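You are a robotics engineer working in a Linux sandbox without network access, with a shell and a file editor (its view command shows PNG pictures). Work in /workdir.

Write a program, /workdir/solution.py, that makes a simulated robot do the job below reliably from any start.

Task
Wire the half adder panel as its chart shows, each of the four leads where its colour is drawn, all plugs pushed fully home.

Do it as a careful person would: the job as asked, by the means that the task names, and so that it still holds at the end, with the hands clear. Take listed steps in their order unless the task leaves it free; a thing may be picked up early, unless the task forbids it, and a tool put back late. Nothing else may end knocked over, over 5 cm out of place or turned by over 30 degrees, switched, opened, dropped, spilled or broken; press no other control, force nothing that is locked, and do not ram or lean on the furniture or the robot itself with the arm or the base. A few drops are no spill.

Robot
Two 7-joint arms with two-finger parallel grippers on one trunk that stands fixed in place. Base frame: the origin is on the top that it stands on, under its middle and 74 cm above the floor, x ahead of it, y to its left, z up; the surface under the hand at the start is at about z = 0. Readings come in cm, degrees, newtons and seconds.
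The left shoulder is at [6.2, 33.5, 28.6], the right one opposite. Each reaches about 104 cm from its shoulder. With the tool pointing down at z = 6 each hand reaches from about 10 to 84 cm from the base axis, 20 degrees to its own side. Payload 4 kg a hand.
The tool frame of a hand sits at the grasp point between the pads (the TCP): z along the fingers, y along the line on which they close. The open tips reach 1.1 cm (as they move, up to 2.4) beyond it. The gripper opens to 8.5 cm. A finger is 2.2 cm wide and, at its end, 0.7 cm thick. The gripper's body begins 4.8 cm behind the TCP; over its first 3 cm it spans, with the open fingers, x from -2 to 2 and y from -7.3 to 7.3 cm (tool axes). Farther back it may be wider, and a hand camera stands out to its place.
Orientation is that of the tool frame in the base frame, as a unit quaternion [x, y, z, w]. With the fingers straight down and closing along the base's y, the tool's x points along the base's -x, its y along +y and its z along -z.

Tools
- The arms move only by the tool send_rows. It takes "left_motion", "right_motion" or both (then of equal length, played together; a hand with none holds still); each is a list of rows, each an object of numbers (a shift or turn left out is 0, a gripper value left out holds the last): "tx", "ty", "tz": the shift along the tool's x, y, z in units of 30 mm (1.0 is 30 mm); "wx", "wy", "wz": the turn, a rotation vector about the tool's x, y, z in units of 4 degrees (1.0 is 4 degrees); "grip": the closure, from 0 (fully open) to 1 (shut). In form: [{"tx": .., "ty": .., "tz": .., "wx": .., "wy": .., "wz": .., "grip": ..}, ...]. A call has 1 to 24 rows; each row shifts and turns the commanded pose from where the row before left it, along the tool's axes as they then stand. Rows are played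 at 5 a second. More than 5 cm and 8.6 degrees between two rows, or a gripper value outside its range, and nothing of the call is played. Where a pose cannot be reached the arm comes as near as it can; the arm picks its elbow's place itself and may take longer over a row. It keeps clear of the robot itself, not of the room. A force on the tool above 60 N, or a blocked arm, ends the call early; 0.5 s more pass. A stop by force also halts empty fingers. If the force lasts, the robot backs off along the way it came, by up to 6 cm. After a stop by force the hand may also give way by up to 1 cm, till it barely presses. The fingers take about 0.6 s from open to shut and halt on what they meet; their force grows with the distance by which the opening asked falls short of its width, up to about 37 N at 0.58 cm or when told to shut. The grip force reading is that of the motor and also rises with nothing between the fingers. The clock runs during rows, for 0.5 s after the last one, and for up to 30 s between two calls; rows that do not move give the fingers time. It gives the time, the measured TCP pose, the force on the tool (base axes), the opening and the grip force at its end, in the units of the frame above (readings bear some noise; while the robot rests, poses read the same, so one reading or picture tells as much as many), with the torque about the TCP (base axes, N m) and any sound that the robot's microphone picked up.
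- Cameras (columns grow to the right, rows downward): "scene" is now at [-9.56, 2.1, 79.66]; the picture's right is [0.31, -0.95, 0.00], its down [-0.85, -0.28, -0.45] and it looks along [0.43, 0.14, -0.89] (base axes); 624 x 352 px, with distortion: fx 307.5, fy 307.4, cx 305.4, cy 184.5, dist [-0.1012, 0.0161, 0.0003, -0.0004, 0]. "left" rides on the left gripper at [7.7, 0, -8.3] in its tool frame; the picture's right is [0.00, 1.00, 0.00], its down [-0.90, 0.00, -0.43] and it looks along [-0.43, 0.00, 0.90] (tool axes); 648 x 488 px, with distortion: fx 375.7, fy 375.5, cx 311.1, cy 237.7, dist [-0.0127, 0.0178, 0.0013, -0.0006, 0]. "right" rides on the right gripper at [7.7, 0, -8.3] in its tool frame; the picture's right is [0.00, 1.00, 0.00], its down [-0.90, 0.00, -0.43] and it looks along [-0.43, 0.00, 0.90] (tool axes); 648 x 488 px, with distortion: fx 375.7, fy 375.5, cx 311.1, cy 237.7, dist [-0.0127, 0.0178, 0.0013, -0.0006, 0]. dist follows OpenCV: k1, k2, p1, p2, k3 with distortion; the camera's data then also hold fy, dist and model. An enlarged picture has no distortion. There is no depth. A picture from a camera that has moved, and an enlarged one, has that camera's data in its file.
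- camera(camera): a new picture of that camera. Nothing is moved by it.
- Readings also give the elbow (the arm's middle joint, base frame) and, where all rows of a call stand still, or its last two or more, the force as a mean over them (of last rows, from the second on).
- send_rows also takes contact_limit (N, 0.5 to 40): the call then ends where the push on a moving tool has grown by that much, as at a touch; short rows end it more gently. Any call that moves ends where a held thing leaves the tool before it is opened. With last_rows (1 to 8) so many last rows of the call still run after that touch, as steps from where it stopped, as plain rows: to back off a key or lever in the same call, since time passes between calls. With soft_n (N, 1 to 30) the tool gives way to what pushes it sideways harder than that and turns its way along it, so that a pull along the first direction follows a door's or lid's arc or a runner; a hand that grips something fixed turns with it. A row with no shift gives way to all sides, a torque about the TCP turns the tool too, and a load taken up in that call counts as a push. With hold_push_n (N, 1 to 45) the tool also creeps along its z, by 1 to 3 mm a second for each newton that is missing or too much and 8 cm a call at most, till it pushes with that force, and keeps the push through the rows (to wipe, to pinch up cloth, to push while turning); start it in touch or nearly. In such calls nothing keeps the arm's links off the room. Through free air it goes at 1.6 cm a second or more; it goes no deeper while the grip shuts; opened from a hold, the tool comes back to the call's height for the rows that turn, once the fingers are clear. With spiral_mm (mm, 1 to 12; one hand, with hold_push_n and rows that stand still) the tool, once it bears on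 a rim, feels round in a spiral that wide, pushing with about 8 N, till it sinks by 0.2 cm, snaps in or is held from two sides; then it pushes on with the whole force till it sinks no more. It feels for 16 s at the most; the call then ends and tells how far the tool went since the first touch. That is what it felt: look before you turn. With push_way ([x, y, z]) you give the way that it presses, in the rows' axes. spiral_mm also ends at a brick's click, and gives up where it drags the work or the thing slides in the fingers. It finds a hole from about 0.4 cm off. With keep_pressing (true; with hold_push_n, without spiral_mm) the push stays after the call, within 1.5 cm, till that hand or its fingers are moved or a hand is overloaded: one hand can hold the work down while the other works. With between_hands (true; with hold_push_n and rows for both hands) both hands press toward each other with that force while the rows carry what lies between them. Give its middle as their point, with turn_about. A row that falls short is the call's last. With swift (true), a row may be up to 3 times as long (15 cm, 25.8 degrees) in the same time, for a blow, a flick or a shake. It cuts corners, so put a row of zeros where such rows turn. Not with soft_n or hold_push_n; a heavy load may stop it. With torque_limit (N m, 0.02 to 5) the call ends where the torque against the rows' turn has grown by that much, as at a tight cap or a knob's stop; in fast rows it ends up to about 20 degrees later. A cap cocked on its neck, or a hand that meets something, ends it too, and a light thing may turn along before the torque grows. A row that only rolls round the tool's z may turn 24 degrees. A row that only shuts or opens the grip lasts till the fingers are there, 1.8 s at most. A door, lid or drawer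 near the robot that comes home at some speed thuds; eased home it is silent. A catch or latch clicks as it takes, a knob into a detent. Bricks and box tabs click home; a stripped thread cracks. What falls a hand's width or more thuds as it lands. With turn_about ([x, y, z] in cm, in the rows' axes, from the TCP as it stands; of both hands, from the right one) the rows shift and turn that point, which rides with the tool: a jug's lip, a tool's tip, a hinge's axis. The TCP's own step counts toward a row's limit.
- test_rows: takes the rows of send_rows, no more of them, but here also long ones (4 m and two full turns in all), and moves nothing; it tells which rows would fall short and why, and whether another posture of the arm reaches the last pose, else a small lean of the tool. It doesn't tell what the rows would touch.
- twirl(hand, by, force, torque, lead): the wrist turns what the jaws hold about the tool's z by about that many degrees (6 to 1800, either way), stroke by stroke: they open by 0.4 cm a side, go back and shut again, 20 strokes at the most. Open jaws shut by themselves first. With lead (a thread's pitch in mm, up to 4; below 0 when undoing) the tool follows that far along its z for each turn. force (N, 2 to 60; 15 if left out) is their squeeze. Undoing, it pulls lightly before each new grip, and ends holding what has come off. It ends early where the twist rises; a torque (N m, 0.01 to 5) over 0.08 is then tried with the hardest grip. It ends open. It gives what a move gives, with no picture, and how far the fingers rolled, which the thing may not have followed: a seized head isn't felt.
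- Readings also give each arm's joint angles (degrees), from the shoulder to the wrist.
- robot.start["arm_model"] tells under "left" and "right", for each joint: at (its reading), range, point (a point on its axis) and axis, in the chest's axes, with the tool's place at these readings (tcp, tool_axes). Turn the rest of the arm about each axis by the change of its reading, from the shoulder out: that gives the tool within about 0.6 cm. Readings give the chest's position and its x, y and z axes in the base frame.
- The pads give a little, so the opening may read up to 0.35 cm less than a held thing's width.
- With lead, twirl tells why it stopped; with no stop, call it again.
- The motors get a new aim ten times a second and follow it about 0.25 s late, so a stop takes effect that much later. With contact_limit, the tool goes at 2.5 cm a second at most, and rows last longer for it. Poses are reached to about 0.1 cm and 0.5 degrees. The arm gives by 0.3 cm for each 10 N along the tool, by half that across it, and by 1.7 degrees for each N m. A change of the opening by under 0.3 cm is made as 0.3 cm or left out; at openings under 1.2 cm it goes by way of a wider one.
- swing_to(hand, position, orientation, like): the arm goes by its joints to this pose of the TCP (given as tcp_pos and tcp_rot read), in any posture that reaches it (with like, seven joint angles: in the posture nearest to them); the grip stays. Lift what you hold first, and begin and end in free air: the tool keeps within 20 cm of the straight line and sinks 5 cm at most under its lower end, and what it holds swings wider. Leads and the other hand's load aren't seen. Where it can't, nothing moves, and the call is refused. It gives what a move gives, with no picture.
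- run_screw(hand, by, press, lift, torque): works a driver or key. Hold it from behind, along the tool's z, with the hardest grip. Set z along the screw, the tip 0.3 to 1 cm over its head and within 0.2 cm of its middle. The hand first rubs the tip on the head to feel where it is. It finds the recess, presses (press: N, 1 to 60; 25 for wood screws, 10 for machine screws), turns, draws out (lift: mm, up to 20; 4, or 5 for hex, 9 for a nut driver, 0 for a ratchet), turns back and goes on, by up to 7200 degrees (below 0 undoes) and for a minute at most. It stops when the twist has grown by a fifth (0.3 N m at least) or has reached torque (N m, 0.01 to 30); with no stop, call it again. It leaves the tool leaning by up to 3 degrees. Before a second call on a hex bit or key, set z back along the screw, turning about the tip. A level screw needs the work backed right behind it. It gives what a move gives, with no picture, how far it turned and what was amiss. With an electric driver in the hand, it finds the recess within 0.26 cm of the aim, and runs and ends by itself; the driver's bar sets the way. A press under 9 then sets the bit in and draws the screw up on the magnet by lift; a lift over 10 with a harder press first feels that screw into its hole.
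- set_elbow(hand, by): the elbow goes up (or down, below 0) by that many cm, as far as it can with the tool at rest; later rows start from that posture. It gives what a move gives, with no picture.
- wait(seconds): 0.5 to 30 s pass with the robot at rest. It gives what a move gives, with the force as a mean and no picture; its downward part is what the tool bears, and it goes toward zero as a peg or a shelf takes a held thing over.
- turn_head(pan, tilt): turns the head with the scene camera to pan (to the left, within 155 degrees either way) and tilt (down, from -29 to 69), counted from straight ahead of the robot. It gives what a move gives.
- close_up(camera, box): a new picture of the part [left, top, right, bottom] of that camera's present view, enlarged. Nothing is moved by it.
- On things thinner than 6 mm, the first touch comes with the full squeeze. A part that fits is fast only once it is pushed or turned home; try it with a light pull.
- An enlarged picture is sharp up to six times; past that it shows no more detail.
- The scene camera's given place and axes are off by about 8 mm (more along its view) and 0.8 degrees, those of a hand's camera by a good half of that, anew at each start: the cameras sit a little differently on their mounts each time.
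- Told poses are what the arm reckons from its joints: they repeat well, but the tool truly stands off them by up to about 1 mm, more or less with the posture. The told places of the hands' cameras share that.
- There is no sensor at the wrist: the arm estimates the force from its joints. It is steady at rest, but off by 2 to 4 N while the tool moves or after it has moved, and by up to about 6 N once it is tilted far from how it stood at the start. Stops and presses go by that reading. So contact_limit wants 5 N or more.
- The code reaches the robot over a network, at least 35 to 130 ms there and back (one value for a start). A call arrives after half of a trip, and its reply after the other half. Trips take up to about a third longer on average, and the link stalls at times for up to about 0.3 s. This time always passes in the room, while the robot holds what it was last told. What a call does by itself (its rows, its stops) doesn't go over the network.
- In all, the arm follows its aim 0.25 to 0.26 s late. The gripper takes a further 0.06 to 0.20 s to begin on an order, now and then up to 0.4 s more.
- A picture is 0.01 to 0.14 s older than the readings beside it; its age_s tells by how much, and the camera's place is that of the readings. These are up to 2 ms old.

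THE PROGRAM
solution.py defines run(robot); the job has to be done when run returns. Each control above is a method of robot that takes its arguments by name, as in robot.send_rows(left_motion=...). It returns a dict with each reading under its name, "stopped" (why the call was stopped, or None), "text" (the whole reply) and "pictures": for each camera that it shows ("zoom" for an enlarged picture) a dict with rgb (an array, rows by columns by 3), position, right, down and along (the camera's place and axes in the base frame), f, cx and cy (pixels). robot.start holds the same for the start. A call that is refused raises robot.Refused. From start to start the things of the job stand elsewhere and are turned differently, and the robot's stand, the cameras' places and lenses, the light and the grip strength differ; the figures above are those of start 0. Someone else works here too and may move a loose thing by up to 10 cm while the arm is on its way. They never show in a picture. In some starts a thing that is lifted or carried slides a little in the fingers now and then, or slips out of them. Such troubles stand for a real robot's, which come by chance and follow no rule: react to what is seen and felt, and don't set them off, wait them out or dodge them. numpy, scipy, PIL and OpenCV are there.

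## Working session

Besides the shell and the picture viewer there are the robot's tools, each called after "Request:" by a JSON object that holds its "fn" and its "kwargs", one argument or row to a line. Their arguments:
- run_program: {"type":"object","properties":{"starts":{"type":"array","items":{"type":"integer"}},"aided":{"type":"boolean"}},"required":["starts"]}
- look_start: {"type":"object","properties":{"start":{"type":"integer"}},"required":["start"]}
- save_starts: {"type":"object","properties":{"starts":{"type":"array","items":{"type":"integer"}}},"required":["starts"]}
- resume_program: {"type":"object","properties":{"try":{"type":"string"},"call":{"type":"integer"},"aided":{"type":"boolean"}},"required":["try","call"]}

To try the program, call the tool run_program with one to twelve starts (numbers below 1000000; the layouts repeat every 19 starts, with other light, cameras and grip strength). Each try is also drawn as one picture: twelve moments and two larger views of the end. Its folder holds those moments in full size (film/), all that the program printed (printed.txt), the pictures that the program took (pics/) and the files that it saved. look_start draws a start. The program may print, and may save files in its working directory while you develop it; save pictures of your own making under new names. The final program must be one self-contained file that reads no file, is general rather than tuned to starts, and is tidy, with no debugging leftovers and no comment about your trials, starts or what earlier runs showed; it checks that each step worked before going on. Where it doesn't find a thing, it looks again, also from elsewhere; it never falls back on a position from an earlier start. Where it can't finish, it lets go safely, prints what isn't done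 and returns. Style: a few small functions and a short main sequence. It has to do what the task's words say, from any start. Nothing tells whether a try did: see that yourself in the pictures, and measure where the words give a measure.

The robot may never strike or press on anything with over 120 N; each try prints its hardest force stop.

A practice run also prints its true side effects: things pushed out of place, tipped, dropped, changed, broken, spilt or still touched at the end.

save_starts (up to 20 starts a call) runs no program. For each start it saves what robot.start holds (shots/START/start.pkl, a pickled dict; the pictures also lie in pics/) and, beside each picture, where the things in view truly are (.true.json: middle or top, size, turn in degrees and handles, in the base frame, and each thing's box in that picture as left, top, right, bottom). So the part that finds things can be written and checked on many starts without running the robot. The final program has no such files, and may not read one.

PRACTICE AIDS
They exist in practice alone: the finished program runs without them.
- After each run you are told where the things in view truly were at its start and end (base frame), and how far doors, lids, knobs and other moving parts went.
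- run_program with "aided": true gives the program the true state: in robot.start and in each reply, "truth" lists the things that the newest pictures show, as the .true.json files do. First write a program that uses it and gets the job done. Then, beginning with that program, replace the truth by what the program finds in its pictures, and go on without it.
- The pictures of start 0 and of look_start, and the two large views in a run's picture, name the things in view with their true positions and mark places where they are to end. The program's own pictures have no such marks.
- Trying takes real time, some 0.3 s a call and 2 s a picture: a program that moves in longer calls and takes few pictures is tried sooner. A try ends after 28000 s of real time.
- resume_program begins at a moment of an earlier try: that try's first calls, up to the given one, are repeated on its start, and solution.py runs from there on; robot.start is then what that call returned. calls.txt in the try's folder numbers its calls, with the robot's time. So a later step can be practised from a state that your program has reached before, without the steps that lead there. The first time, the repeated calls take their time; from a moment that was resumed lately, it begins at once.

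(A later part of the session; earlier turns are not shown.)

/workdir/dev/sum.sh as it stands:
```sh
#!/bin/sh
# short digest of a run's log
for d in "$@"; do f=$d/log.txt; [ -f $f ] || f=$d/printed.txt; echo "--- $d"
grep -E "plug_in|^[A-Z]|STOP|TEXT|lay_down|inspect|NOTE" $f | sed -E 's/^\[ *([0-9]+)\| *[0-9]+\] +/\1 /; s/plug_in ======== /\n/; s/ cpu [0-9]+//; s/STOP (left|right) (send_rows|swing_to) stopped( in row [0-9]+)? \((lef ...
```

Request:
{"fn": "run_program", "kwargs": {
  "starts": [0,2,6,18,13,15],
  "aided": true
}}

```text
start 0: the program ran to its end; ended at 1112 s after 712 calls; force stops 0; side effects: none; picture: runs/017_start0/film.png
truly, at the start (base frame, cm): red patch lead middle [45.6, -5.8, 0.3]; red banana plug middle [36.5, -3.2, 0.6], turned -100.0 degrees; red banana plug middle [35.7, -7.1, 0.6], turned -100.0 degrees; yellow patch lead middle [25.9, 24.9, 0.3]; yellow banana plug middle [15.3, 22.6, 0.6], turned -67.0 degrees; yellow banana plug middle [16.8, 18.8, 0.6], turned -67.0 degrees; blue patch lead middle [35.7, 28.8, 0.4]; blue banana plug middle [25.8, 34.2, 0.6], turned -107.0 degrees; blue banana plug middle [24.9, 29.1, 0.6], turned -107.0 degrees; green patch lead middle [26.2, -6.9, 0.3]; green banana plug middle [16.8, -1.4, 0.6], turned -110.0 degrees; green banana plug middle [15.4, -5.2, 0.6], turned -110.0 degrees; half adder chart middle [61.7, 10.3, 13.3], turned -95.0 degrees; iron core middle [43.5, -29.0, 3.5], turned -85.0 degrees; blue coil middle [27.0, -30.4, 2.3], turned -95.0 degrees; thumb nut middle [35.5, -33.0, 0.8], turned 90.0 degrees
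truly, at the end (base frame, cm): red patch lead middle [36.3, 16.4, 7.2]; red banana plug middle [37.9, 17.2, 4.5], turned 45.0 degrees; red banana plug middle [37.9, 8.8, 4.6], turned -84.0 degrees; yellow patch lead middle [30.9, 17.3, 7.0]; yellow banana plug middle [30.3, 8.8, 4.5], turned -150.0 degrees; yellow banana plug middle [34.7, 17.2, 4.5], turned -89.0 degrees; blue patch lead middle [33.4, 16.9, 7.7]; blue banana plug middle [30.3, 17.2, 4.5], turned -74.0 degrees; blue banana plug middle [34.7, 8.8, 4.5], turned -149.0 degrees; green patch lead middle [32.4, 13.4, 10.0]; green banana plug middle [27.1, 17.2, 4.5], turned 135.0 degrees; green banana plug middle [27.1, 8.8, 4.5], turned -105.0 degrees
A upper: the fingers did not close on the plug alone
AND upper: the yellow plug is not where it was seen
All eight plugs are home.

start 2: the program ran to its end; ended at 1140 s after 763 calls; force stops 0; side effects: none; picture: runs/017_start2/film.png
truly, at the start (base frame, cm): red patch lead middle [44.4, 9.0, 0.3]; red banana plug middle [34.5, 10.3, 0.6], turned -93.0 degrees; red banana plug middle [34.3, 6.3, 0.6], turned -93.0 degrees; yellow patch lead middle [26.8, 34.8, 3.0]; yellow banana plug middle [16.6, 36.2, 0.6], turned -113.0 degrees; blue patch lead middle [34.9, 44.0, 0.3]; blue banana plug middle [27.1, 51.5, 0.6], turned -123.0 degrees; blue banana plug middle [24.9, 48.2, 0.6], turned -123.0 degrees; green patch lead middle [31.2, 2.7, 0.3]; green banana plug middle [20.2, 2.8, 0.6], turned -75.0 degrees; green banana plug middle [21.2, -1.1, 0.6], turned -75.0 degrees; iron core middle [43.5, -14.0, 3.5], turned -85.0 degrees; blue coil middle [27.0, -15.4, 2.3], turned -95.0 degrees; thumb nut middle [35.5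, -18.0, 0.8], turned 90.0 degrees; half adder chart middle [60.2, 26.2, 13.3], turned -92.0 degrees
truly, at the end (base frame, cm): red patch lead middle [34.0, 28.7, 6.1]; red banana plug middle [37.9, 32.2, 4.5], turned -14.0 degrees; red banana plug middle [37.9, 23.8, 4.6], turned -80.0 degrees; yellow patch lead middle [34.4, 25.2, 6.9]; yellow banana plug middle [34.7, 32.2, 4.5], turned -59.0 degrees; yellow banana plug middle [30.3, 23.8, 4.5], turned -14.0 degrees; blue patch lead middle [36.8, 31.3, 11.7]; blue banana plug middle [30.3, 32.2, 4.5], turned -46.0 degrees; blue banana plug middle [34.7, 23.8, 4.5], turned -15.0 degrees; green patch lead middle [29.3, 24.0, 6.9]; green banana plug middle [27.1, 32.2, 4.5], turned -150.0 degrees; green banana plug middle [27.1, 23.8, 4.5], turned -15.0 degrees
All eight plugs are home.

start 6: the program ran to its end; ended at 1328 s after 860 calls; force stops 0; side effects: none; picture: runs/017_start6/film.png
truly, at the start (base frame, cm): red patch lead middle [41.3, -5.4, 0.3]; red banana plug middle [32.5, -3.3, 0.6], turned -87.0 degrees; red banana plug middle [32.7, -7.3, 0.6], turned -87.0 degrees; yellow patch lead middle [25.8, 20.8, 2.0]; yellow banana plug middle [15.7, 18.6, 0.6], turned -66.0 degrees; yellow banana plug middle [17.3, 15.0, 0.6], turned -66.0 degrees; blue patch lead middle [27.4, 27.1, 0.3]; blue banana plug middle [16.6, 28.2, 0.6], turned -85.0 degrees; blue banana plug middle [16.9, 24.2, 0.6], turned -85.0 degrees; green patch lead middle [32.4, -10.3, 0.3]; green banana plug middle [23.0, -4.4, 0.6], turned -104.0 degrees; green banana plug middle [22.0, -8.3, 0.6], turned -104.0 degrees; half adder chart middle [55.5, 14.6, 13.3], turned -91.0 degrees; iron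 core middle [43.5, -29.0, 3.5], turned -85.0 degrees; blue coil middle [27.0, -30.4, 2.3], turned -95.0 degrees; thumb nut middle [35.5, -33.0, 0.8], turned 90.0 degrees
truly, at the end (base frame, cm): red patch lead middle [39.1, 15.0, 6.8]; red banana plug middle [37.9, 17.2, 4.5], turned -180.0 degrees; red banana plug middle [37.9, 8.8, 4.5], turned -101.0 degrees; yellow patch lead middle [31.0, 16.9, 7.8]; yellow banana plug middle [34.7, 17.2, 4.5], turned -89.0 degrees; yellow banana plug middle [30.3, 8.8, 4.5], turned 15.0 degrees; blue patch lead middle [37.9, 15.7, 10.4]; blue banana plug middle [30.3, 17.2, 4.5], turned -90.0 degrees; blue banana plug middle [34.7, 8.8, 4.5], turned -104.0 degrees; green patch lead middle [27.2, 12.0, 5.9]; green banana plug middle [27.1, 17.2, 4.5], turned -120.0 degrees; green banana plug middle [27.1, 8.8, 4.5], turned -15.0 degrees
All eight plugs are home.

start 18: the program ran to its end; ended at 1372 s after 773 calls; force stops 0; side effects: none; picture: runs/017_start18/film.png
truly, at the start (base frame, cm): red patch lead middle [19.2, 17.8, 0.3]; red banana plug middle [11.4, 25.6, 0.6], turned -119.0 degrees; red banana plug middle [9.5, 22.1, 0.6], turned -119.0 degrees; yellow patch lead middle [39.9, 47.4, 2.3]; yellow banana plug middle [29.8, 50.2, 0.6], turned -84.0 degrees; yellow banana plug middle [30.2, 46.3, 0.6], turned -84.0 degrees; blue patch lead middle [28.2, 50.6, 0.3]; green patch lead middle [30.8, 0.1, 0.3]; green banana plug middle [20.7, 4.2, 0.6], turned -102.0 degrees; green banana plug middle [19.9, 0.3, 0.6], turned -102.0 degrees; half adder chart middle [53.1, 36.8, 13.3], turned -82.0 degrees; iron core middle [38.5, -9.0, 3.5], turned -85.0 degrees; thumb nut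 middle [30.5, -13.0, 0.8], turned 90.0 degrees; blue coil middle [22.0, -10.4, 2.3], turned -95.0 degrees; transformer leaflet middle [57.9, -27.0, 13.3], turned -90.0 degrees; clamp bar middle [42.5, -27.0, 0.6], turned -88.0 degrees
truly, at the end (base frame, cm): red patch lead middle [35.8, 33.5, 6.1]; red banana plug middle [32.9, 37.2, 4.5], turned 179.0 degrees; red banana plug middle [32.9, 28.8, 4.5], turned -29.0 degrees; yellow patch lead middle [28.3, 33.3, 6.9]; yellow banana plug middle [25.3, 28.8, 4.5], turned 128.0 degrees; yellow banana plug middle [29.7, 37.2, 4.5], turned -120.0 degrees; blue patch lead middle [28.6, 36.2, 5.9]; blue banana plug middle [29.7, 28.8, 4.5], turned -15.0 degrees; blue banana plug middle [25.3, 37.2, 4.5], turned 149.0 degrees; green patch lead middle [23.9, 36.3, 7.0]; green banana plug middle [22.1, 28.8, 4.5], turned 1.0 degrees; green banana plug middle [22.1, 37.2, 4.5], turned 90.0 degrees
A lower: the right arm finds no way
A lower: the right arm has no clear way
All eight plugs are home.

start 13: the program ran to its end; ended at 1194 s after 736 calls; force stops 0; side effects: none; picture: runs/017_start13/film.png
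truly, at the start (base frame, cm): red patch lead middle [45.1, -5.3, 0.3]; red banana plug middle [34.0, -4.6, 0.6], turned -74.0 degrees; red banana plug middle [35.1, -8.4, 0.6], turned -74.0 degrees; yellow patch lead middle [27.2, 24.6, 0.3]; yellow banana plug middle [18.6, 29.4, 0.6], turned -125.0 degrees; yellow banana plug middle [16.3, 26.1, 0.6], turned -125.0 degrees; blue patch lead middle [38.0, 34.6, 0.3]; blue banana plug middle [27.7, 31.1, 0.6], turned -83.0 degrees; green patch lead middle [40.9, -21.2, 0.3]; green banana plug middle [32.3, -15.6, 0.6], turned -125.0 degrees; green banana plug middle [30.1, -18.9, 0.6], turned -125.0 degrees; half adder chart middle [55.8, 19.0, 13.3], turned -85.0 degrees; iron core middle [43.5, -29.0, 3.5], turned -85.0 degrees; blue coil middle [27.0, -30.4, 2.3], turned -95.0 degrees; thumb nut middle [35.5, -33.0, 0.8], turned 90.0 degrees
truly, at the end (base frame, cm): red patch lead middle [37.6, 18.4, 7.3]; red banana plug middle [37.9, 8.8, 4.5], turned -150.0 degrees; red banana plug middle [37.9, 17.2, 4.5], turned -45.0 degrees; yellow patch lead middle [29.8, 17.0, 6.2]; yellow banana plug middle [34.7, 17.2, 4.5], turned -90.0 degrees; yellow banana plug middle [30.3, 8.8, 4.5], turned 0.0 degrees; blue patch lead middle [35.4, 18.3, 8.2]; blue banana plug middle [30.3, 17.2, 4.5], turned -56.0 degrees; blue banana plug middle [34.7, 8.8, 4.5], turned -59.0 degrees; green patch lead middle [31.3, 14.4, 8.1]; green banana plug middle [27.1, 8.8, 4.6], turned -13.0 degrees; green banana plug middle [27.1, 17.2, 4.5], turned 46.0 degrees
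All eight plugs are home.

start 15: the program ran to its end; ended at 1622 s after 1121 calls; force stops 0; side effects: none; picture: runs/017_start15/film.png
truly, at the start (base frame, cm): red patch lead middle [30.9, 2.3, 0.3]; red banana plug middle [20.8, 6.3, 0.6], turned -101.0 degrees; red banana plug middle [20.0, 2.4, 0.6], turned -101.0 degrees; yellow patch lead middle [46.8, 38.0, 0.3]; yellow banana plug middle [37.8, 40.7, 0.6], turned -90.0 degrees; yellow banana plug middle [37.8, 36.7, 0.6], turned -90.0 degrees; blue patch lead middle [30.3, 41.9, 0.3]; blue banana plug middle [19.7, 39.9, 0.6], turned -69.0 degrees; blue banana plug middle [21.1, 36.2, 0.6], turned -69.0 degrees; green patch lead middle [39.2, -2.8, 0.3]; green banana plug middle [28.3, -2.7, 0.6], turned -80.0 degrees; green banana plug middle [29.0, -6.7, 0.6], turned -80.0 degrees; iron core middle [43.5, -19.0, 3.5], turned -85.0 degrees; blue coil middle [27.0, -20.4, 2.3], turned -95.0 degrees; thumb nut middle [35.5, -23.0, 0.8], turned 90.0 degrees; half adder chart middle [60.7, 23.0, 13.3], turned -89.0 degrees
truly, at the end (base frame, cm): red patch lead middle [37.4, 27.4, 6.6]; red banana plug middle [37.9, 27.2, 4.5], turned -84.0 degrees; red banana plug middle [37.9, 18.8, 4.5], turned -87.0 degrees; yellow patch lead middle [30.5, 22.7, 6.2]; yellow banana plug middle [34.7, 27.2, 4.5], turned -166.0 degrees; yellow banana plug middle [30.3, 18.8, 4.5], turned 165.0 degrees; blue patch lead middle [33.0, 28.3, 6.6]; blue banana plug middle [30.3, 27.2, 4.6], turned -22.0 degrees; blue banana plug middle [34.7, 18.8, 4.5], turned -30.0 degrees; green patch lead middle [28.1, 26.8, 7.1]; green banana plug middle [27.1, 18.8, 4.5], turned -14.0 degrees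; green banana plug middle [27.1, 27.2, 4.5], turned 16.0 degrees
A upper: the plug does not go home
All eight plugs are home.
```

```bash
cd /workdir && cp -r src src_v4 && sed -i 's/| cut -c1-90 |/| sed -E "s\/NOTE refused.*\/ref\/; s\/NOTE \/\/; s\/ NOTE\/\/; s\/ v[0-9]+$\/\/; s\/TEXT (left|right) hand out of reach.*\/reach\/" | cut -c1-90 |/' dev/sum.sh && dev/sum.sh runs/017_start* | cut -c1-700; grep -A5 " rises" runs/017_start*/log.txt | cut -d/ -f2- | cut -c10-120
```

```text
--- runs/017_start0

red 4|118 hoist|152 snap|165 rise 0.01 (0.0)|
red 0|A upper: the fingers did not close on the plug alone|
red 0|278 snap|294 rise 0.02 (0.0)|
yellow 1|366 sweep 0.20|389 snap|405 rise 0.04 (0.0)|
blue 5|515 snap|526 rise -0.05 (0.0)|
blue 2|566 lay_down |682 rise 0.49 (0.5)|688 snap|706 rise -0.01 (0.0)|
yellow 6|AND upper: the yellow plug is not where it was seen|
yellow 6|794 lay_down |899 snap|914 rise 0.02 (0.0)|
green 7|991 snap|1002 rise 0.01 (0.0)|
green 3|1071 snap|1085 rise 0.02 (0.0)|1089 inspect|1089 ref|1102 undone [] true [0.1 0.  0.  0.  0.  0.  0.  0. ]|All eight plugs are home.|
--- runs/017_start13

red 4|124 lay_down |208 snap|219 rise 0.01 (0.0)|
red 0|290 snap|304 rise -0.01 (0.0)|
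yellow 1|396 snap|412 rise 0.01 (0.0)|
blue 5|508 hoist|552 snap|561 rise -0.01 (0.0)|
blue 2|654 rise 0.50 (0.5)|660 snap|670 rise -0.01 (0.0)|
yellow 6|728 lay_down |823 snap|833 rise 0.01 (0.0)|
green 7|882 lay_down |944 lay_down |1028 snap|1037 rise 0.06 (0.0)|
green 3|1088 ref|1121 rise 0.33 (0.2)|1138 rise 0.30 (0.2)|1140 draw_out|1161 snap|1172 rise 0.01 (0.0)|1177 inspect|1182 undone [] true [0.  0.  0.  0.  0.  0.  0.1 0. ]|All eight plugs are home.|
--- runs/017_start15

red 4|142 snap|156 rise 0.04 (0.0)|
red 0|177 take_seated 4|196 draw_out|198 pop|201 hoist|242 rise 0.48 (0.4)|250 snap|266 rise 0.04 (0.0)|347 snap|363 rise 0.33 (0.3)|394 rise 0.36 (0.3)|396 draw_out|398 pop|453 rise 0.28 (0.2)|486 rise 0.29 (0.2)|488 draw_out|533 rise 0.19 (0.2)|564 rise 0.24 (0.3)|567 draw_out|A upper: the plug does not go home|572 lay_down |572 ref|
red 0|684 snap|692 rise 0.02 (0.0)|
yellow 1|746 lay_down |820 lay_down |843 STOP touch|946 rise 0.71 (0.7)|977 rise 0.44 (0.4)|992 snap|1010 rise 0.04 (0.0)|
blue 5|1072 hoist|1116 rise 0.53 (0.5)|1122 snap|1134 rise 0.05 (0.0)|
blue 2|1185 lay_down |1304 snap|1313 rise 0.00 (0.0)|
yellow 6|1366 ref|1368 ref|1368 ref|1368 ref|1392 snap|1400 rise 0.04 (0.0)|
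green 7|1475 snap|1485 rise 0.03 (0.0)|
green 3|1551 ref|1563 sweep 0.10|1572 sweep 0.10|1578 STOP touch|1579 STOP touch|1591 snap|1601 rise 0.01 (0.0)|1606 inspect|1612 undone [] true [0.  0.  0.  0.  0.1 0.  0.  0. ]|All eight plugs are home.|
--- runs/017_start18
62 reach|
red 4|168 rise 0.38 (0.4)|186 snap|197 rise 0.00 (0.0)|
red 0|282 snap|296 rise 0.01 (0.0)|
yellow 1|313 reach|323 reach|354 lay_down |459 ref|459 ref|459 ref|459 ref|459 ref|A lower: the right arm finds no way|459 lay_down |
yellow 1|545 hoist|A lower: the right arm has no clear way|545 lay_down |
yellow 1|634 hoist|681 snap|700 rise 0.01 (0.0)|
blue 5|820 snap|835 rise -0.01 (0.0)|
blue 2|911 snap|919 rise 0.01 (0.0)|
yellow 6|994 snap|1007 rise -0.02 (0.0)|
green 7|1061 hoist|1119 snap|1131 rise 0.01 (0.0)|
green 3|1181 lay_down |1261 ref|1263 ref|1263 ref|1276 sweep 0.10|1279 STOP touch|1281 STOP touch|1286 sweep 0.10|1291 STOP touch|1302 STOP touch|1307 STOP touch|1313 STOP touch|1332 rise nan (0.6)|1342 snap|1350 rise nan (0.0)|1355 inspect|1361 undone [] true [0. 0. 0. 0. 0. 0. 0. 0.]|All eight plugs are home.|
--- runs/017_start2

red 4|127 lay_down |235 rise 0.68 (0.7)|260 rise 0.50 (0.5)|275 snap|292 rise 0.08 (0.1)|
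red 0|315 take_seated 4|336 draw_out|338 pop|341 hoist|366 snap|384 rise -0.02 (0.0)|468 snap|488 rise 0.01 (0.0)|
yellow 1|596 rise 0.42 (0.4)|605 snap|627 rise 0.03 (0.0)|
blue 5|713 snap|720 rise 0.06 (0.0)|
blue 2|786 sweep 0.50|796 sweep 0.40|815 snap|826 rise 0.06 (0.0)|
yellow 6|851 ref|862 reach|912 snap|924 rise 0.04 (0.0)|
green 7|1013 rise 0.54 (0.5)|1019 snap|1031 rise 0.02 (0.0)|
green 3|1086 ref|1088 ref|1110 snap|1118 rise 0.05 (0.0)|1123 inspect|1128 undone [] true [0.1 0.  0.  0.  0.  0.  0.  0. ]|All eight plugs are home.|
--- runs/017_start6

red 4|126 lay_down |193 hoist|240 rise 0.53 (0.5)|253 snap|266 rise 0.02 (0.0)|
red 0|291 take_seated 4|312 draw_out|314 pop|316 hoist|344 snap|360 rise 0.00 (0.0)|385 take_seated 4|405 draw_out|407 pop|410 hoist|437 snap|449 rise -0.02 (0.0)|524 STOP touch|557 rise 0.46 (0.5)|576 snap|586 rise -0.01 (0.0)|
yellow 1|690 rise 0.49 (0.4)|702 snap|718 rise 0.05 (0.0)|
blue 5|815 snap|830 rise 0.00 (0.0)|
blue 2|888 sweep 0.50|921 rise 0.48 (0.5)|933 snap|950 rise 0.00 (0.0)|
yellow 6|1020 ref|1020 ref|1020 ref|1020 ref|1048 snap|1060 rise -0.02 (0.0)|
green 7|1143 snap|1156 rise 0.01 (0.0)|
green 3|1209 lay_down |1218 STOP touch|1299 snap|1308 rise 0.01 (0.0)|1313 inspect|1318 undone [] true [0. 0. 0. 0. 0. 0. 0. 0.]|All eight plugs are home.|
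0/log.txt:[ 1102|1492]  rises v198 
0/log.txt- [[0.18 0.13 0.11 0.07 0.07 0.07 0.04 0.07]
0/log.txt- [0.19 0.16 0.13 0.12 0.12 0.08 0.08 0.08]
0/log.txt- [0.22 0.16 0.12 0.12 0.1  0.12 0.1  0.04]] 
0/log.txt-  true [0.1 0.  0.  0.  0.  0.  0.  0. ]
0/log.txt-[ 1102|1492] NOTE undone [] true [0.1 0.  0.  0.  0.  0.  0.  0. ]

13/log.txt:[ 1182|1663]  rises v209 
13/log.txt- [[ 0.1   0.08  0.08  0.09  0.06  0.11  0.17  0.06]
13/log.txt- [ 0.08  0.05  0.02  0.05  0.06  0.06  0.1   0.02]
13/log.txt- [ 0.05  0.03  0.04  0.01 -0.01  0.03  0.06 -0.02]] 
13/log.txt-  true [0.  0.  0.  0.  0.  0.  0.1 0. ]
13/log.txt-[ 1182|1663] NOTE undone [] true [0.  0.  0.  0.  0.  0.  0.1 0. ]

15/log.txt:[ 1612|2251]  rises v239 
15/log.txt- [[-0.01  0.    0.03 -0.01  0.08 -0.01 -0.02  0.01]
15/log.txt- [-0.03 -0.02  0.01 -0.02  0.07 -0.01  0.01 -0.01]
15/log.txt- [ 0.02  0.01  0.03  0.01  0.08 -0.    0.03  0.02]] 
15/log.txt-  true [0.  0.  0.  0.  0.1 0.  0.  0. ]
15/log.txt-[ 1612|2251] NOTE undone [] true [0.  0.  0.  0.  0.1 0.  0.  0. ]

18/log.txt:[ 1361|2072]  rises v198 
18/log.txt- [[-0.08   nan -0.02 -0.04  0.   -0.03  0.01  0.01]
18/log.txt- [-0.07 -0.09 -0.06 -0.07 -0.08 -0.04 -0.01 -0.04]
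18/log.txt- [-0.07 -0.1  -0.09 -0.1   1.33 -0.04 -0.04 -0.07]] 
18/log.txt-  true [0. 0. 0. 0. 0. 0. 0. 0.]
18/log.txt-[ 1361|2072] NOTE undone [] true [0. 0. 0. 0. 0. 0. 0. 0.]

2/log.txt:[ 1128|1629]  rises v173 
2/log.txt- [[ 0.04  0.04  0.04  0.05  0.12  0.02  0.04  0.05]
2/log.txt- [ 0.08  0.01  0.06  0.    0.08  0.02  0.01  0.03]
2/log.txt- [ 0.07  0.02 -0.02 -0.    0.04  0.02  0.    0.03]] 
2/log.txt-  true [0.1 0.  0.  0.  0.  0.  0.  0. ]
2/log.txt-[ 1128|1629] NOTE undone [] true [0.1 0.  0.  0.  0.  0.  0.  0. ]

6/log.txt:[ 1318|1707]  rises v202 
6/log.txt- [[-0.04  0.    0.01 -0.08 -0.   -0.04 -0.02  0.07]
6/log.txt- [ 0.    0.04  0.03  0.    0.02  0.06  0.06  0.1 ]
6/log.txt- [ 0.08  0.07  0.09  0.07  0.08  0.11  0.13  0.12]] 
6/log.txt-  true [0. 0. 0. 0. 0. 0. 0. 0.]
6/log.txt-[ 1318|1707] NOTE undone [] true [0. 0. 0. 0. 0. 0. 0. 0.]
```

```bash
cd /workdir && for s in 2 6 0; do echo == $s; grep -E "entered|bear|NOTE rise|snap'|grip " runs/017_start$s/log.txt | grep -v "tcp \[.* [012]\.[0-9]*\]$" | sed -E 's/\| *[0-9]+\]//' | cut -c1-110 | head -40; done
```

```text
== 2
[  215  entered True [ 0.02  0.03 -0.41] F [2.5 0.1 4.1]
[  225  bear 26 n 11 F [-1.8 -2.  23.8] tcp [36.39 23.36  6.98]
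[  235 NOTE rise 0.68 (0.7) v039
[  237  grip 1.25 38.1 F [ 0.3 -0.9  0.6] tcp [36.03 23.36  7.15]
[  250  bear 30 n 14 F [-1.9 -2.2 27.6] tcp [36.27 23.3   6.92]
[  260 NOTE rise 0.50 (0.5) v040
[  262  grip 1.27 37.5 F [ 0.4 -2.2  1. ] tcp [35.86 23.13  6.67]
[  277  bear 34 n 16 F [-3.1 -3.  31.8] tcp [35.95 23.22  5.83]
[  292 NOTE rise 0.08 (0.1) v041
[  336  grip 1.32 37.6 F [ 2.4 -1.5  1.9] tcp [38.84 22.24  6.5 ]
[  360  entered True [-0.03  0.08 -0.44] F [-0.5 -1.4  4.2]
[  374  bear 26 n 15 F [ 0.3 -2.8 24.4] tcp [38.74 22.26  6.34]
[  384 NOTE rise -0.02 (0.0) v053
[  437  grip 1.25 37.9 F [ 1.  -1.3  0.6] tcp [46.31 13.18  3.02]
[  461  entered True [ 0.04 -0.02 -0.44] F [-0.8 -2.   4.8]
[  476  bear 26 n 16 F [ 0.4 -0.6 22.8] tcp [38.8  30.57  6.31]
[  488 NOTE rise 0.01 (0.0) v068
[  566  entered True [-0.07 -0.   -0.44] F [-1.2 -1.   4.9]
[  581  bear 26 n 16 F [-0.7 -1.4 23.5] tcp [33.13 31.29  6.72]
[  596 NOTE rise 0.42 (0.4) v086
[  598  grip 1.25 38.0 F [ 1.4 -3.5  2.2] tcp [32.99 31.3   6.86]
[  613  bear 30 n 16 F [-1.3 -1.9 26.5] tcp [33.1  31.26  6.3 ]
[  627 NOTE rise 0.03 (0.0) v087
[  708  entered True [ 0.   -0.07 -0.46] F [-1.  -0.1  6.5]
[  715  bear 26 n 7 F [-1.  -3.  24.9] tcp [34.21 22.13  6.62]
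[  720 NOTE rise 0.06 (0.0) v102
[  812  entered True [ 0.01 -0.02 -0.67] F [ 0.5 -0.6  3.2]
[  820  bear 26 n 9 F [ 1.5 -2.4 26.5] tcp [30.28 30.34  6.33]
[  826 NOTE rise 0.06 (0.0) v121
[  908  entered True [-0.04 -0.04 -0.44] F [-0.1 -0.4  7.2]
[  917  bear 26 n 10 F [ 0.4 -1.9 25. ] tcp [29.78 21.89  6.32]
[  924 NOTE rise 0.04 (0.0) v136
[ 1002  entered True [-0.   -0.09 -0.64] F [3.3 2.3 2.9]
[ 1008  bear 26 n 6 F [-0.5 -2.7 23.9] tcp [26.64 22.11  6.98]
[ 1013 NOTE rise 0.54 (0.5) v151
[ 1016  grip 1.25 37.4 F [ 2.   0.2 -0.4] tcp [26.53 22.    6.97]
[ 1025  bear 30 n 10 F [ 0.9 -1.9 29.5] tcp [26.59 21.97  6.36]
[ 1031 NOTE rise 0.02 (0.0) v152
[ 1106  entered True [-0.01 -0.07 -0.43] F [ 0.5 -1.   6. ]
[ 1114  bear 26 n 9 F [ 1.3 -2.1 23.8] tcp [26.56 30.34  6.36]
== 6
[  219  entered True [ 0.04 -0.02 -0.43] F [-2.8 -2.1  4.7]
[  231  bear 26 n 12 F [-0.9 -2.1 24. ] tcp [36.25  8.73  6.91]
[  240 NOTE rise 0.53 (0.5) v039
[  242  grip 1.22 35.8 F [0.4 4.1 0.8] tcp [35.98  8.71  6.88]
[  256  bear 30 n 15 F [-2.3 -0.5 27.9] tcp [36.08  8.78  5.87]
[  266 NOTE rise 0.02 (0.0) v040
[  312  grip 1.33 35.7 F [-2.3  4.2 -0.2] tcp [36.12  9.18  6.52]
[  337  entered True [-0.05 -0.02 -0.45] F [-0.2 -0.7  4.7]
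[  352  bear 26 n 15 F [-1.6  0.1 23.8] tcp [36.13  9.25  6.15]
[  360 NOTE rise 0.00 (0.0) v052
[  405  grip 1.22 35.8 F [-2.   1.4 -1.6] tcp [36.24  9.2   6.48]
[  431  entered True [-0.03 -0.05 -0.51] F [-1.4 -2.9  5.3]
[  441  bear 26 n 10 F [-2.9 -1.9 23.9] tcp [36.19  9.24  6.45]
[  449 NOTE rise -0.02 (0.0) v064
[  500  grip 1.22 36.1 F [-1.6  1.1 -0.6] tcp [38.31 -9.    3.06]
[  532  entered True [ 0.13  0.15 -0.42] F [1.2 0.9 6.3]
[  543  bear 26 n 12 F [-1.3 -2.8 24.2] tcp [36.86 16.    6.96]
[  557 NOTE rise 0.46 (0.5) v080
[  559  grip 1.22 35.6 F [-1.7  1.7  0.3] tcp [36.71 15.7   6.9 ]
[  574  bear 30 n 16 F [-1.1 -0.5 26.9] tcp [36.77 15.91  6.53]
[  586 NOTE rise -0.01 (0.0) v081
[  642  grip 1.22 35.9 F [-1.4  0.4  1.5] tcp [17.57 19.37  2.6 ]
[  669  entered True [-0.05 -0.01 -0.35] F [1.3 0.  5.3]
[  681  bear 26 n 13 F [-1.3 -0.3 23.8] tcp [32.94 17.1   6.81]
[  690 NOTE rise 0.49 (0.4) v096
[  692  grip 1.22 35.7 F [-1.8  3.2  0.9] tcp [32.63 17.05  6.62]
[  707  bear 30 n 16 F [-2.5 -1.3 28.4] tcp [32.79 17.15  5.77]
[  718 NOTE rise 0.05 (0.0) v097
[  810  entered True [-0.03  0.03 -0.39] F [-2.4 -0.9  5. ]
[  822  bear 26 n 12 F [-1.2 -0.2 24.4] tcp [32.88  9.27  6.38]
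[  830 NOTE rise 0.00 (0.0) v118
[  904  entered True [-0.08 -0.01 -0.4 ] F [-0.5 -1.7  5.3]
[  914  bear 26 n 9 F [-1.5 -1.8 23.8] tcp [28.59 17.13  6.94]
[  921 NOTE rise 0.48 (0.5) v135
[  924  grip 1.22 35.8 F [-0.4  0.4 -0.4] tcp [28.44 17.16  6.9 ]
[  939  bear 30 n 16 F [-2.3 -0.6 27.3] tcp [28.45 17.17  5.98]
[  950 NOTE rise 0.00 (0.0) v136
[ 1012  grip 1.22 36.3 F [0.3 0.5 3.2] tcp [19.81 16.56  2.6 ]
[ 1043  entered True [ 0.01  0.07 -0.53] F [0.5 0.7 6.7]
[ 1052  bear 26 n 9 F [-1.  -3.  25.8] tcp [30.77  6.98  6.5 ]
== 0
[  144  entered True [-0.04  0.02 -0.41] F [-0.2  0.7  4.6]
[  156  bear 26 n 13 F [-2.  -1.3 23.7] tcp [35.94  8.83  6.35]
[  165 NOTE rise 0.01 (0.0) v027
[  208  grip 0.0 27.2 F [1.3 3.8 4.2] tcp [47.81  4.86  3.73]
[  212  grip 0.0 30.1 F [1.2 2.1 0.9] tcp [47.76  4.8   3.98]
[  272  entered True [ 0.04 -0.01 -0.48] F [-1.4 -1.4  5.8]
[  285  bear 26 n 13 F [ 1.2 -2.3 24.4] tcp [39.28 15.87  6.39]
[  294 NOTE rise 0.02 (0.0) v051
[  383  entered True [-0.1  -0.06 -0.41] F [-1.1 -0.5  4.2]
[  396  bear 26 n 14 F [-0.9 -0.4 23.7] tcp [32.79 17.2   6.42]
[  405 NOTE rise 0.04 (0.0) v068
[  509  entered True [ 0.01 -0.02 -0.42] F [-2.   0.4  4.1]
[  519  bear 26 n 10 F [-2.5  0.8 24.8] tcp [33.78 10.38  6.7 ]
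[  526 NOTE rise -0.05 (0.0) v095
[  561  grip 1.24 36.7 F [0.5 1.1 1.4] tcp [27.14 26.87  3.  ]
[  639  grip 1.24 37.4 F [-0.2 -0.5  1.9] tcp [16.   14.24  3.26]
[  663  entered True [-0.02 -0.01 -0.47] F [-0.4 -0.8  6.3]
[  672  bear 26 n 10 F [-1.9 -2.6 24.4] tcp [28.65 16.76  7.04]
[  682 NOTE rise 0.49 (0.5) v125
[  684  grip 1.24 36.9 F [0.4 1.2 1.7] tcp [28.53 16.71  6.86]
[  696  bear 30 n 12 F [-2.  -1.6 27.8] tcp [28.53 16.74  6.27]
[  706 NOTE rise -0.01 (0.0) v126
[  868  grip 1.24 37.0 F [ 0.7 -1.   2. ] tcp [15.29 16.34  2.6 ]
[  894  entered True [-0.04  0.02 -0.41] F [-1.6 -0.7  5. ]
[  906  bear 26 n 12 F [-2.2 -0.6 25. ] tcp [28.37  9.32  6.38]
[  914 NOTE rise 0.02 (0.0) v165
[  984  entered True [-0.02 -0.   -0.46] F [-1.4 -2.5  6.2]
[  995  bear 26 n 12 F [-3.  -0.2 23.8] tcp [25.29  9.32  6.6 ]
[ 1002 NOTE rise 0.01 (0.0) v180
[ 1041  grip 1.24 36.8 F [ 0.9 -1.8  1.3] tcp [19.45  0.32  2.5 ]
[ 1066  entered True [-0.01 -0.02 -0.46] F [-0.5 -0.5  6.2]
[ 1076  bear 26 n 10 F [-2.7 -2.8 24.2] tcp [25.3  17.22  6.54]
[ 1085 NOTE rise 0.02 (0.0) v195
```

```bash
cd /workdir && for s in 0 2 6 13 15 18; do echo == $s; grep -E -A12 "hoisted" runs/017_start$s/log.txt | grep -E "hoisted|held" | sed -E 's/\| *[0-9]+\]//' | grep hoisted | cut -c1-100; grep -E "hoisted| find " runs/017_start$s/log.txt | sed -E 's/\| *[0-9]+\]//' | awk '/hoisted/{print;f=1;next} f{print substr($0,1,260);f=0}' | grep -v hoisted; done
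```

```text
== 0
[  128  hoisted ['c=[ 34.66 -10.85   0.6 ] yaw=0.0 tilt=90.0']
[  179  find v028 red ['c=[48.69  2.39  0.46] yaw=43.6 tilt=57.2']  TRUE [48.3, 2.8, 0.9] -68.0 76; [37.9, 8.8, 4.5] -90.0 1
== 2
[  345  hoisted ['c=[39.96  7.02  0.6 ] yaw=30.0 tilt=90.0']
[  398  find v054 red ['c=[48.17 12.9   0.6 ] yaw=75.1 tilt=89.9']  TRUE [47.8, 12.8, 0.8] 68.0 79; [37.9, 23.8, 4.6] -72.0 1
== 6
[  204  hoisted ['c=[17.63 -2.52  0.6 ] yaw=-60.0 tilt=90.0']
[  321  hoisted ['c=[40.13 -8.12  0.6 ] yaw=30.0 tilt=90.0']
[  416  hoisted ['c=[ 34.68 -10.97   0.6 ] yaw=0.0 tilt=90.0']
[  281  find v041 red ['c=[31.4  -1.29  0.67] yaw=-70.9 tilt=90.1']  TRUE [31.2, -1.4, 0.8] 118.0 84; [37.9, 8.8, 4.5] -90.0 1
[  374  find v053 red ['c=[45.16 -6.82  0.6 ] yaw=69.8 tilt=90.7']  TRUE [45.0, -6.7, 0.6] 71.0 90; [37.9, 8.8, 4.5] -102.0 0
[  463  find v065 red ['c=[ 37.81 -10.57   0.6 ] yaw=-22.7 tilt=90.1']  TRUE [37.7, -10.4, 0.9] 175.0 78; [37.9, 8.8, 4.5] -103.0 0
== 13
[  530  hoisted ['c=[14.39 20.48  0.6 ] yaw=-120.0 tilt=90.0']
[  580  find v097 blue ['c=[20.35 18.91  0.76] yaw=-86.6 tilt=65.8']  TRUE [20.7, 18.9, 1.4] -100.0 58; [34.7, 8.8, 4.5] -59.0 0
== 15
[  205  hoisted ['c=[34.57  2.17  0.6 ] yaw=0.0 tilt=90.0']
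[ 1088  hoisted ['c=[17.12 33.12  0.6 ] yaw=-150.0 tilt=90.0']
[  278  find v041 red ['c=[46.28 12.92  0.6 ] yaw=34.6 tilt=90.2']  TRUE [46.2, 12.9, 0.6] 33.0 90; [37.9, 18.8, 4.5] -90.0 0
[ 1150  find v149 blue ['c=[21.84 31.84  0.6 ] yaw=-85.4 tilt=90.3']  TRUE [21.8, 31.7, 0.6] -84.0 90; [34.7, 18.9, 4.5] -30.0 1
== 18
[  653  hoisted ['c=[12.52 46.41  0.6 ] yaw=-120.0 tilt=90.0']
[ 1098  hoisted ['c=[18.12 52.    0.6 ] yaw=-150.0 tilt=90.0']
[  738  find v098 blue ['c=[17.51 47.9   0.61] yaw=-87.6 tilt=91.3']  TRUE [17.4, 51.9, 0.6] -86.0 90; [17.5, 47.9, 0.6] -85.0 90
[ 1147  find v164 green ['c=[27.96 52.76  0.58] yaw=151.7 tilt=90.1']  TRUE [22.1, 28.8, 4.5] 1.0 0; [27.8, 52.7, 0.6] 153.0 90
```

```bash
cd /workdir && cat dev/mont.py; awk '/\[  3[0-9][0-9]\||\[  4[0-9][0-9]\||\[  5[0-7][0-9]\|/' runs/017_start15/log.txt | grep -E "held|rise|entered|travel" | sed -E 's/\| *[0-9]+\]//' | cut -c1-170; echo; awk '/\[ 1(2[6-9]|3[0-5])[0-9]\|/' runs/017_start18/log.txt | grep -E "held|rise|entered|travel|sweep|STOP" | sed -E 's/\| *[0-9]+\]//' | cut -c1-150;  awk '/\[ 11[0-7][0-9]\|/' runs/017_start13/log.txt | grep -E "held|rise|entered|travel|sweep|STOP" | sed -E 's/\| *[0-9]+\]//' | cut -c1-150
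```

```text
import sys
from PIL import Image, ImageDraw
out, cols = sys.argv[1], int(sys.argv[2])
scale = 1.0
files = sys.argv[3:]
if files[0].replace('.','').isdigit(): scale = float(files.pop(0))
ims = [Image.open(f).convert('RGB') for f in files]
ims = [i.resize((int(i.width*scale), int(i.height*scale)), Image.LANCZOS) for i in ims]
w, h = max(i.width for i in ims), max(i.height for i in ims)
W = Image.new('RGB', (w * cols, h * -(-len(ims) // cols)))
for k, i in enumerate(ims):
    ImageDraw.Draw(i).text((3, 3), files[k].split('/')[-1], fill=(255, 0, 255))
    W.paste(i, (w * (k % cols), h * (k // cols)))
W.save(out)
[  320  travel right n 369 i 21 q [ 39.  62.  -2.  54. -50.  76. -66.] tcp [39.4 25.8 14.2]
[  320  held v050 c=[38.01 27.25 12.35] yaw=81.9 tilt=0.6 pitch -0.5 d [ 0.02 -0.02  0.13]  TRUE [38.0, 27.2, 12.3] 0.0 0
[  326  held v054 c=[37.97 27.4   6.23] yaw=82.3 tilt=0.7 pitch -0.6 d [0.   0.02 0.04]  TRUE [37.9, 27.4, 6.2] 0.0 0
[  332  held v055 c=[38.01 27.37  5.83] yaw=69.2 tilt=0.8 pitch -0.8 d [ 0.   -0.01 -0.03]  TRUE [38.0, 27.3, 5.8] 0.0 1
[  338  entered True [-0.01 -0.05 -0.36] F [-2.  -5.2  4.1]
[  363 NOTE rise 0.33 (0.3) v056
[  394 NOTE rise 0.36 (0.3) v057
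[  402  travel right n 362 i 21 q [ 39.  63.  -2.  54. -50.  76. -66.] tcp [39.4 25.8 14.3]
[  402  held v058 c=[37.98 27.29 12.92] yaw=171.0 tilt=0.2 pitch 0.1 d [-0.   -0.04 -0.43]  TRUE [37.7, 27.4, 12.9] 1.0 1
[  408  held v062 c=[37.87 27.23  6.25] yaw=175.2 tilt=0.2 pitch 0.1 d [ 0.    0.01 -0.02]  TRUE [37.6, 27.4, 6.2] 1.0 1
[  415  held v063 c=[37.94 27.23  5.94] yaw=177.6 tilt=0.3 pitch 0.2 d [-0.    0.06  0.03]  TRUE [37.7, 27.4, 5.9] 1.0 1
[  421  held v064 c=[37.99 27.39  5.94] yaw=172.9 tilt=0.4 pitch 0.3 d [ 0.   -0.03  0.03]  TRUE [37.8, 27.6, 5.9] 1.0 1
[  428  entered True [ 0.11 -0.17 -0.3 ] F [-0.5 -5.1  5.2]
[  453 NOTE rise 0.28 (0.2) v065
[  486 NOTE rise 0.29 (0.2) v066
[  494  travel right n 365 i 21 q [ 39.  63.  -3.  54. -50.  76. -66.] tcp [39.5 25.8 14.2]
[  494  held v067 c=[38.04 27.25 12.46] yaw=-155.7 tilt=0.4 pitch 0.4 d [-0.   -0.01  0.02]  TRUE [38.0, 27.2, 12.5] 2.0 1
[  500  held v071 c=[37.97 27.22  6.25] yaw=-166.7 tilt=0.4 pitch 0.4 d [ 0.    0.   -0.01]  TRUE [38.0, 27.1, 6.3] 2.0 1
[  506  entered True [-0.04 -0.   -0.4 ] F [-0.1 -0.4  3.9]
[  533 NOTE rise 0.19 (0.2) v072
[  564 NOTE rise 0.24 (0.3) v073

[ 1270  travel left n 33 i 0 q [ -6.  38.  -1. 111.   5.  80.   3.] tcp [24.2 37.1 14.3]
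[ 1270  held v182 c=[22.16 37.14 12.44] yaw=-71.9 tilt=4.0 pitch 3.8 d [-0.09  0.02  0.03]  TRUE [22.3, 37.1, 12.5] 90.0 5
[ 1276  held v186 c=[22.26 37.19  6.32] yaw=-71.9 tilt=4.0 pitch 3.8 d [0. 0. 0.]  TRUE [22.4, 37.2, 6.3] 90.0 5
[ 1276 sweep NOTE 0.10
[ 1279   STOP left send_rows stopped in row 1 (left hand): the force on the tool changed by as much as was asked; the commanded pose now lies on the r
[ 1281   STOP left send_rows stopped in row 2 (left hand): the force on the tool changed by as much as was asked; the commanded pose now lies on the r
[ 1286  held v188 c=[22.3  37.07  6.4 ] yaw=-69.9 tilt=3.9 pitch 3.7 d [0. 0. 0.]  TRUE [22.4, 37.1, 6.5] 90.0 5
[ 1286 sweep NOTE 0.10
[ 1291   STOP left send_rows stopped in row 2 (left hand): the force on the tool changed by as much as was asked; the commanded pose now lies on the r
[ 1296  held v190 c=[22.31 37.16  6.42] yaw=-70.9 tilt=4.0 pitch 3.8 d [0. 0. 0.]  TRUE [22.5, 37.2, 6.4] 90.0 4
[ 1302   STOP left send_rows stopped in row 13 (left hand): the force on the tool changed by as much as was asked; the commanded pose now lies on the 
[ 1302  held v191 c=[22.3  37.23  6.43] yaw=-71.9 tilt=3.9 pitch 3.7 d [0. 0. 0.]  TRUE [22.5, 37.2, 6.5] 90.0 4
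[ 1307   STOP left send_rows stopped in row 11 (left hand): the force on the tool changed by as much as was asked; the commanded pose now lies on the 
[ 1308  held v192 c=[22.44 37.2   6.43] yaw=-71.9 tilt=3.9 pitch 3.7 d [-0.  0.  0.]  TRUE [22.6, 37.2, 6.5] 90.0 4
[ 1313   STOP left send_rows stopped in row 11 (left hand): the force on the tool changed by as much as was asked; the commanded pose now lies on the 
[ 1314  held v193 c=[22.61 37.16  6.43] yaw=-71.9 tilt=3.9 pitch 3.7 d [ 0. -0.  0.]  TRUE [22.7, 37.2, 6.5] 90.0 4
[ 1320  entered True [-0.19  0.   -0.38] F [ 0.3 -1.3  6.5]
[ 1332 NOTE rise nan (0.6) v194
[ 1350 NOTE rise nan (0.0) v195
[ 1358  travel left n 261 i 1 q [-29.  17.   2. 109. -14.  79. -23.] tcp [31.3 39.2 22.7]
[ 1102  held v198 c=[27.17 17.2   6.34] yaw=-114.3 tilt=0.7 pitch -0.2 d [-0.03  0.01 -0.01]  TRUE [27.2, 17.2, 6.3] 45.0 0
[ 1108  entered True [-0.01  0.   -0.49] F [-0.6  0.5  6.2]
[ 1121 NOTE rise 0.33 (0.2) v199
[ 1138 NOTE rise 0.30 (0.2) v200
[ 1146  travel left n 136 i 15 q [ 48.  40. -49. 127.  53.  82.  -0.] tcp [25.7 15.8 14.4]
[ 1146  held v201 c=[27.03 17.2  12.38] yaw=-43.7 tilt=1.7 pitch -1.7 d [0.05 0.02 0.11]  TRUE [27.0, 17.1, 12.4] 46.0 1
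[ 1151  held v205 c=[27.2  17.37  6.25] yaw=-44.5 tilt=2.4 pitch -2.4 d [0.02 0.01 0.  ]  TRUE [27.1, 17.3, 6.3] 46.0 1
[ 1158  entered True [-0.06 -0.   -0.46] F [2.1 0.8 5.1]
[ 1172 NOTE rise 0.01 (0.0) v206
```

```bash
cd /workdir && R=runs/017_start; python dev/mont.py pics/m.png 4 0.62 ${R}15/v05{2,4,6,7}.png ${R}15/v06{2,5,6}.png ${R}15/v072.png ${R}13/v{198,199}.png ${R}18/v{185,186,192,194,195,196}.png
```

```text
(no output)
```

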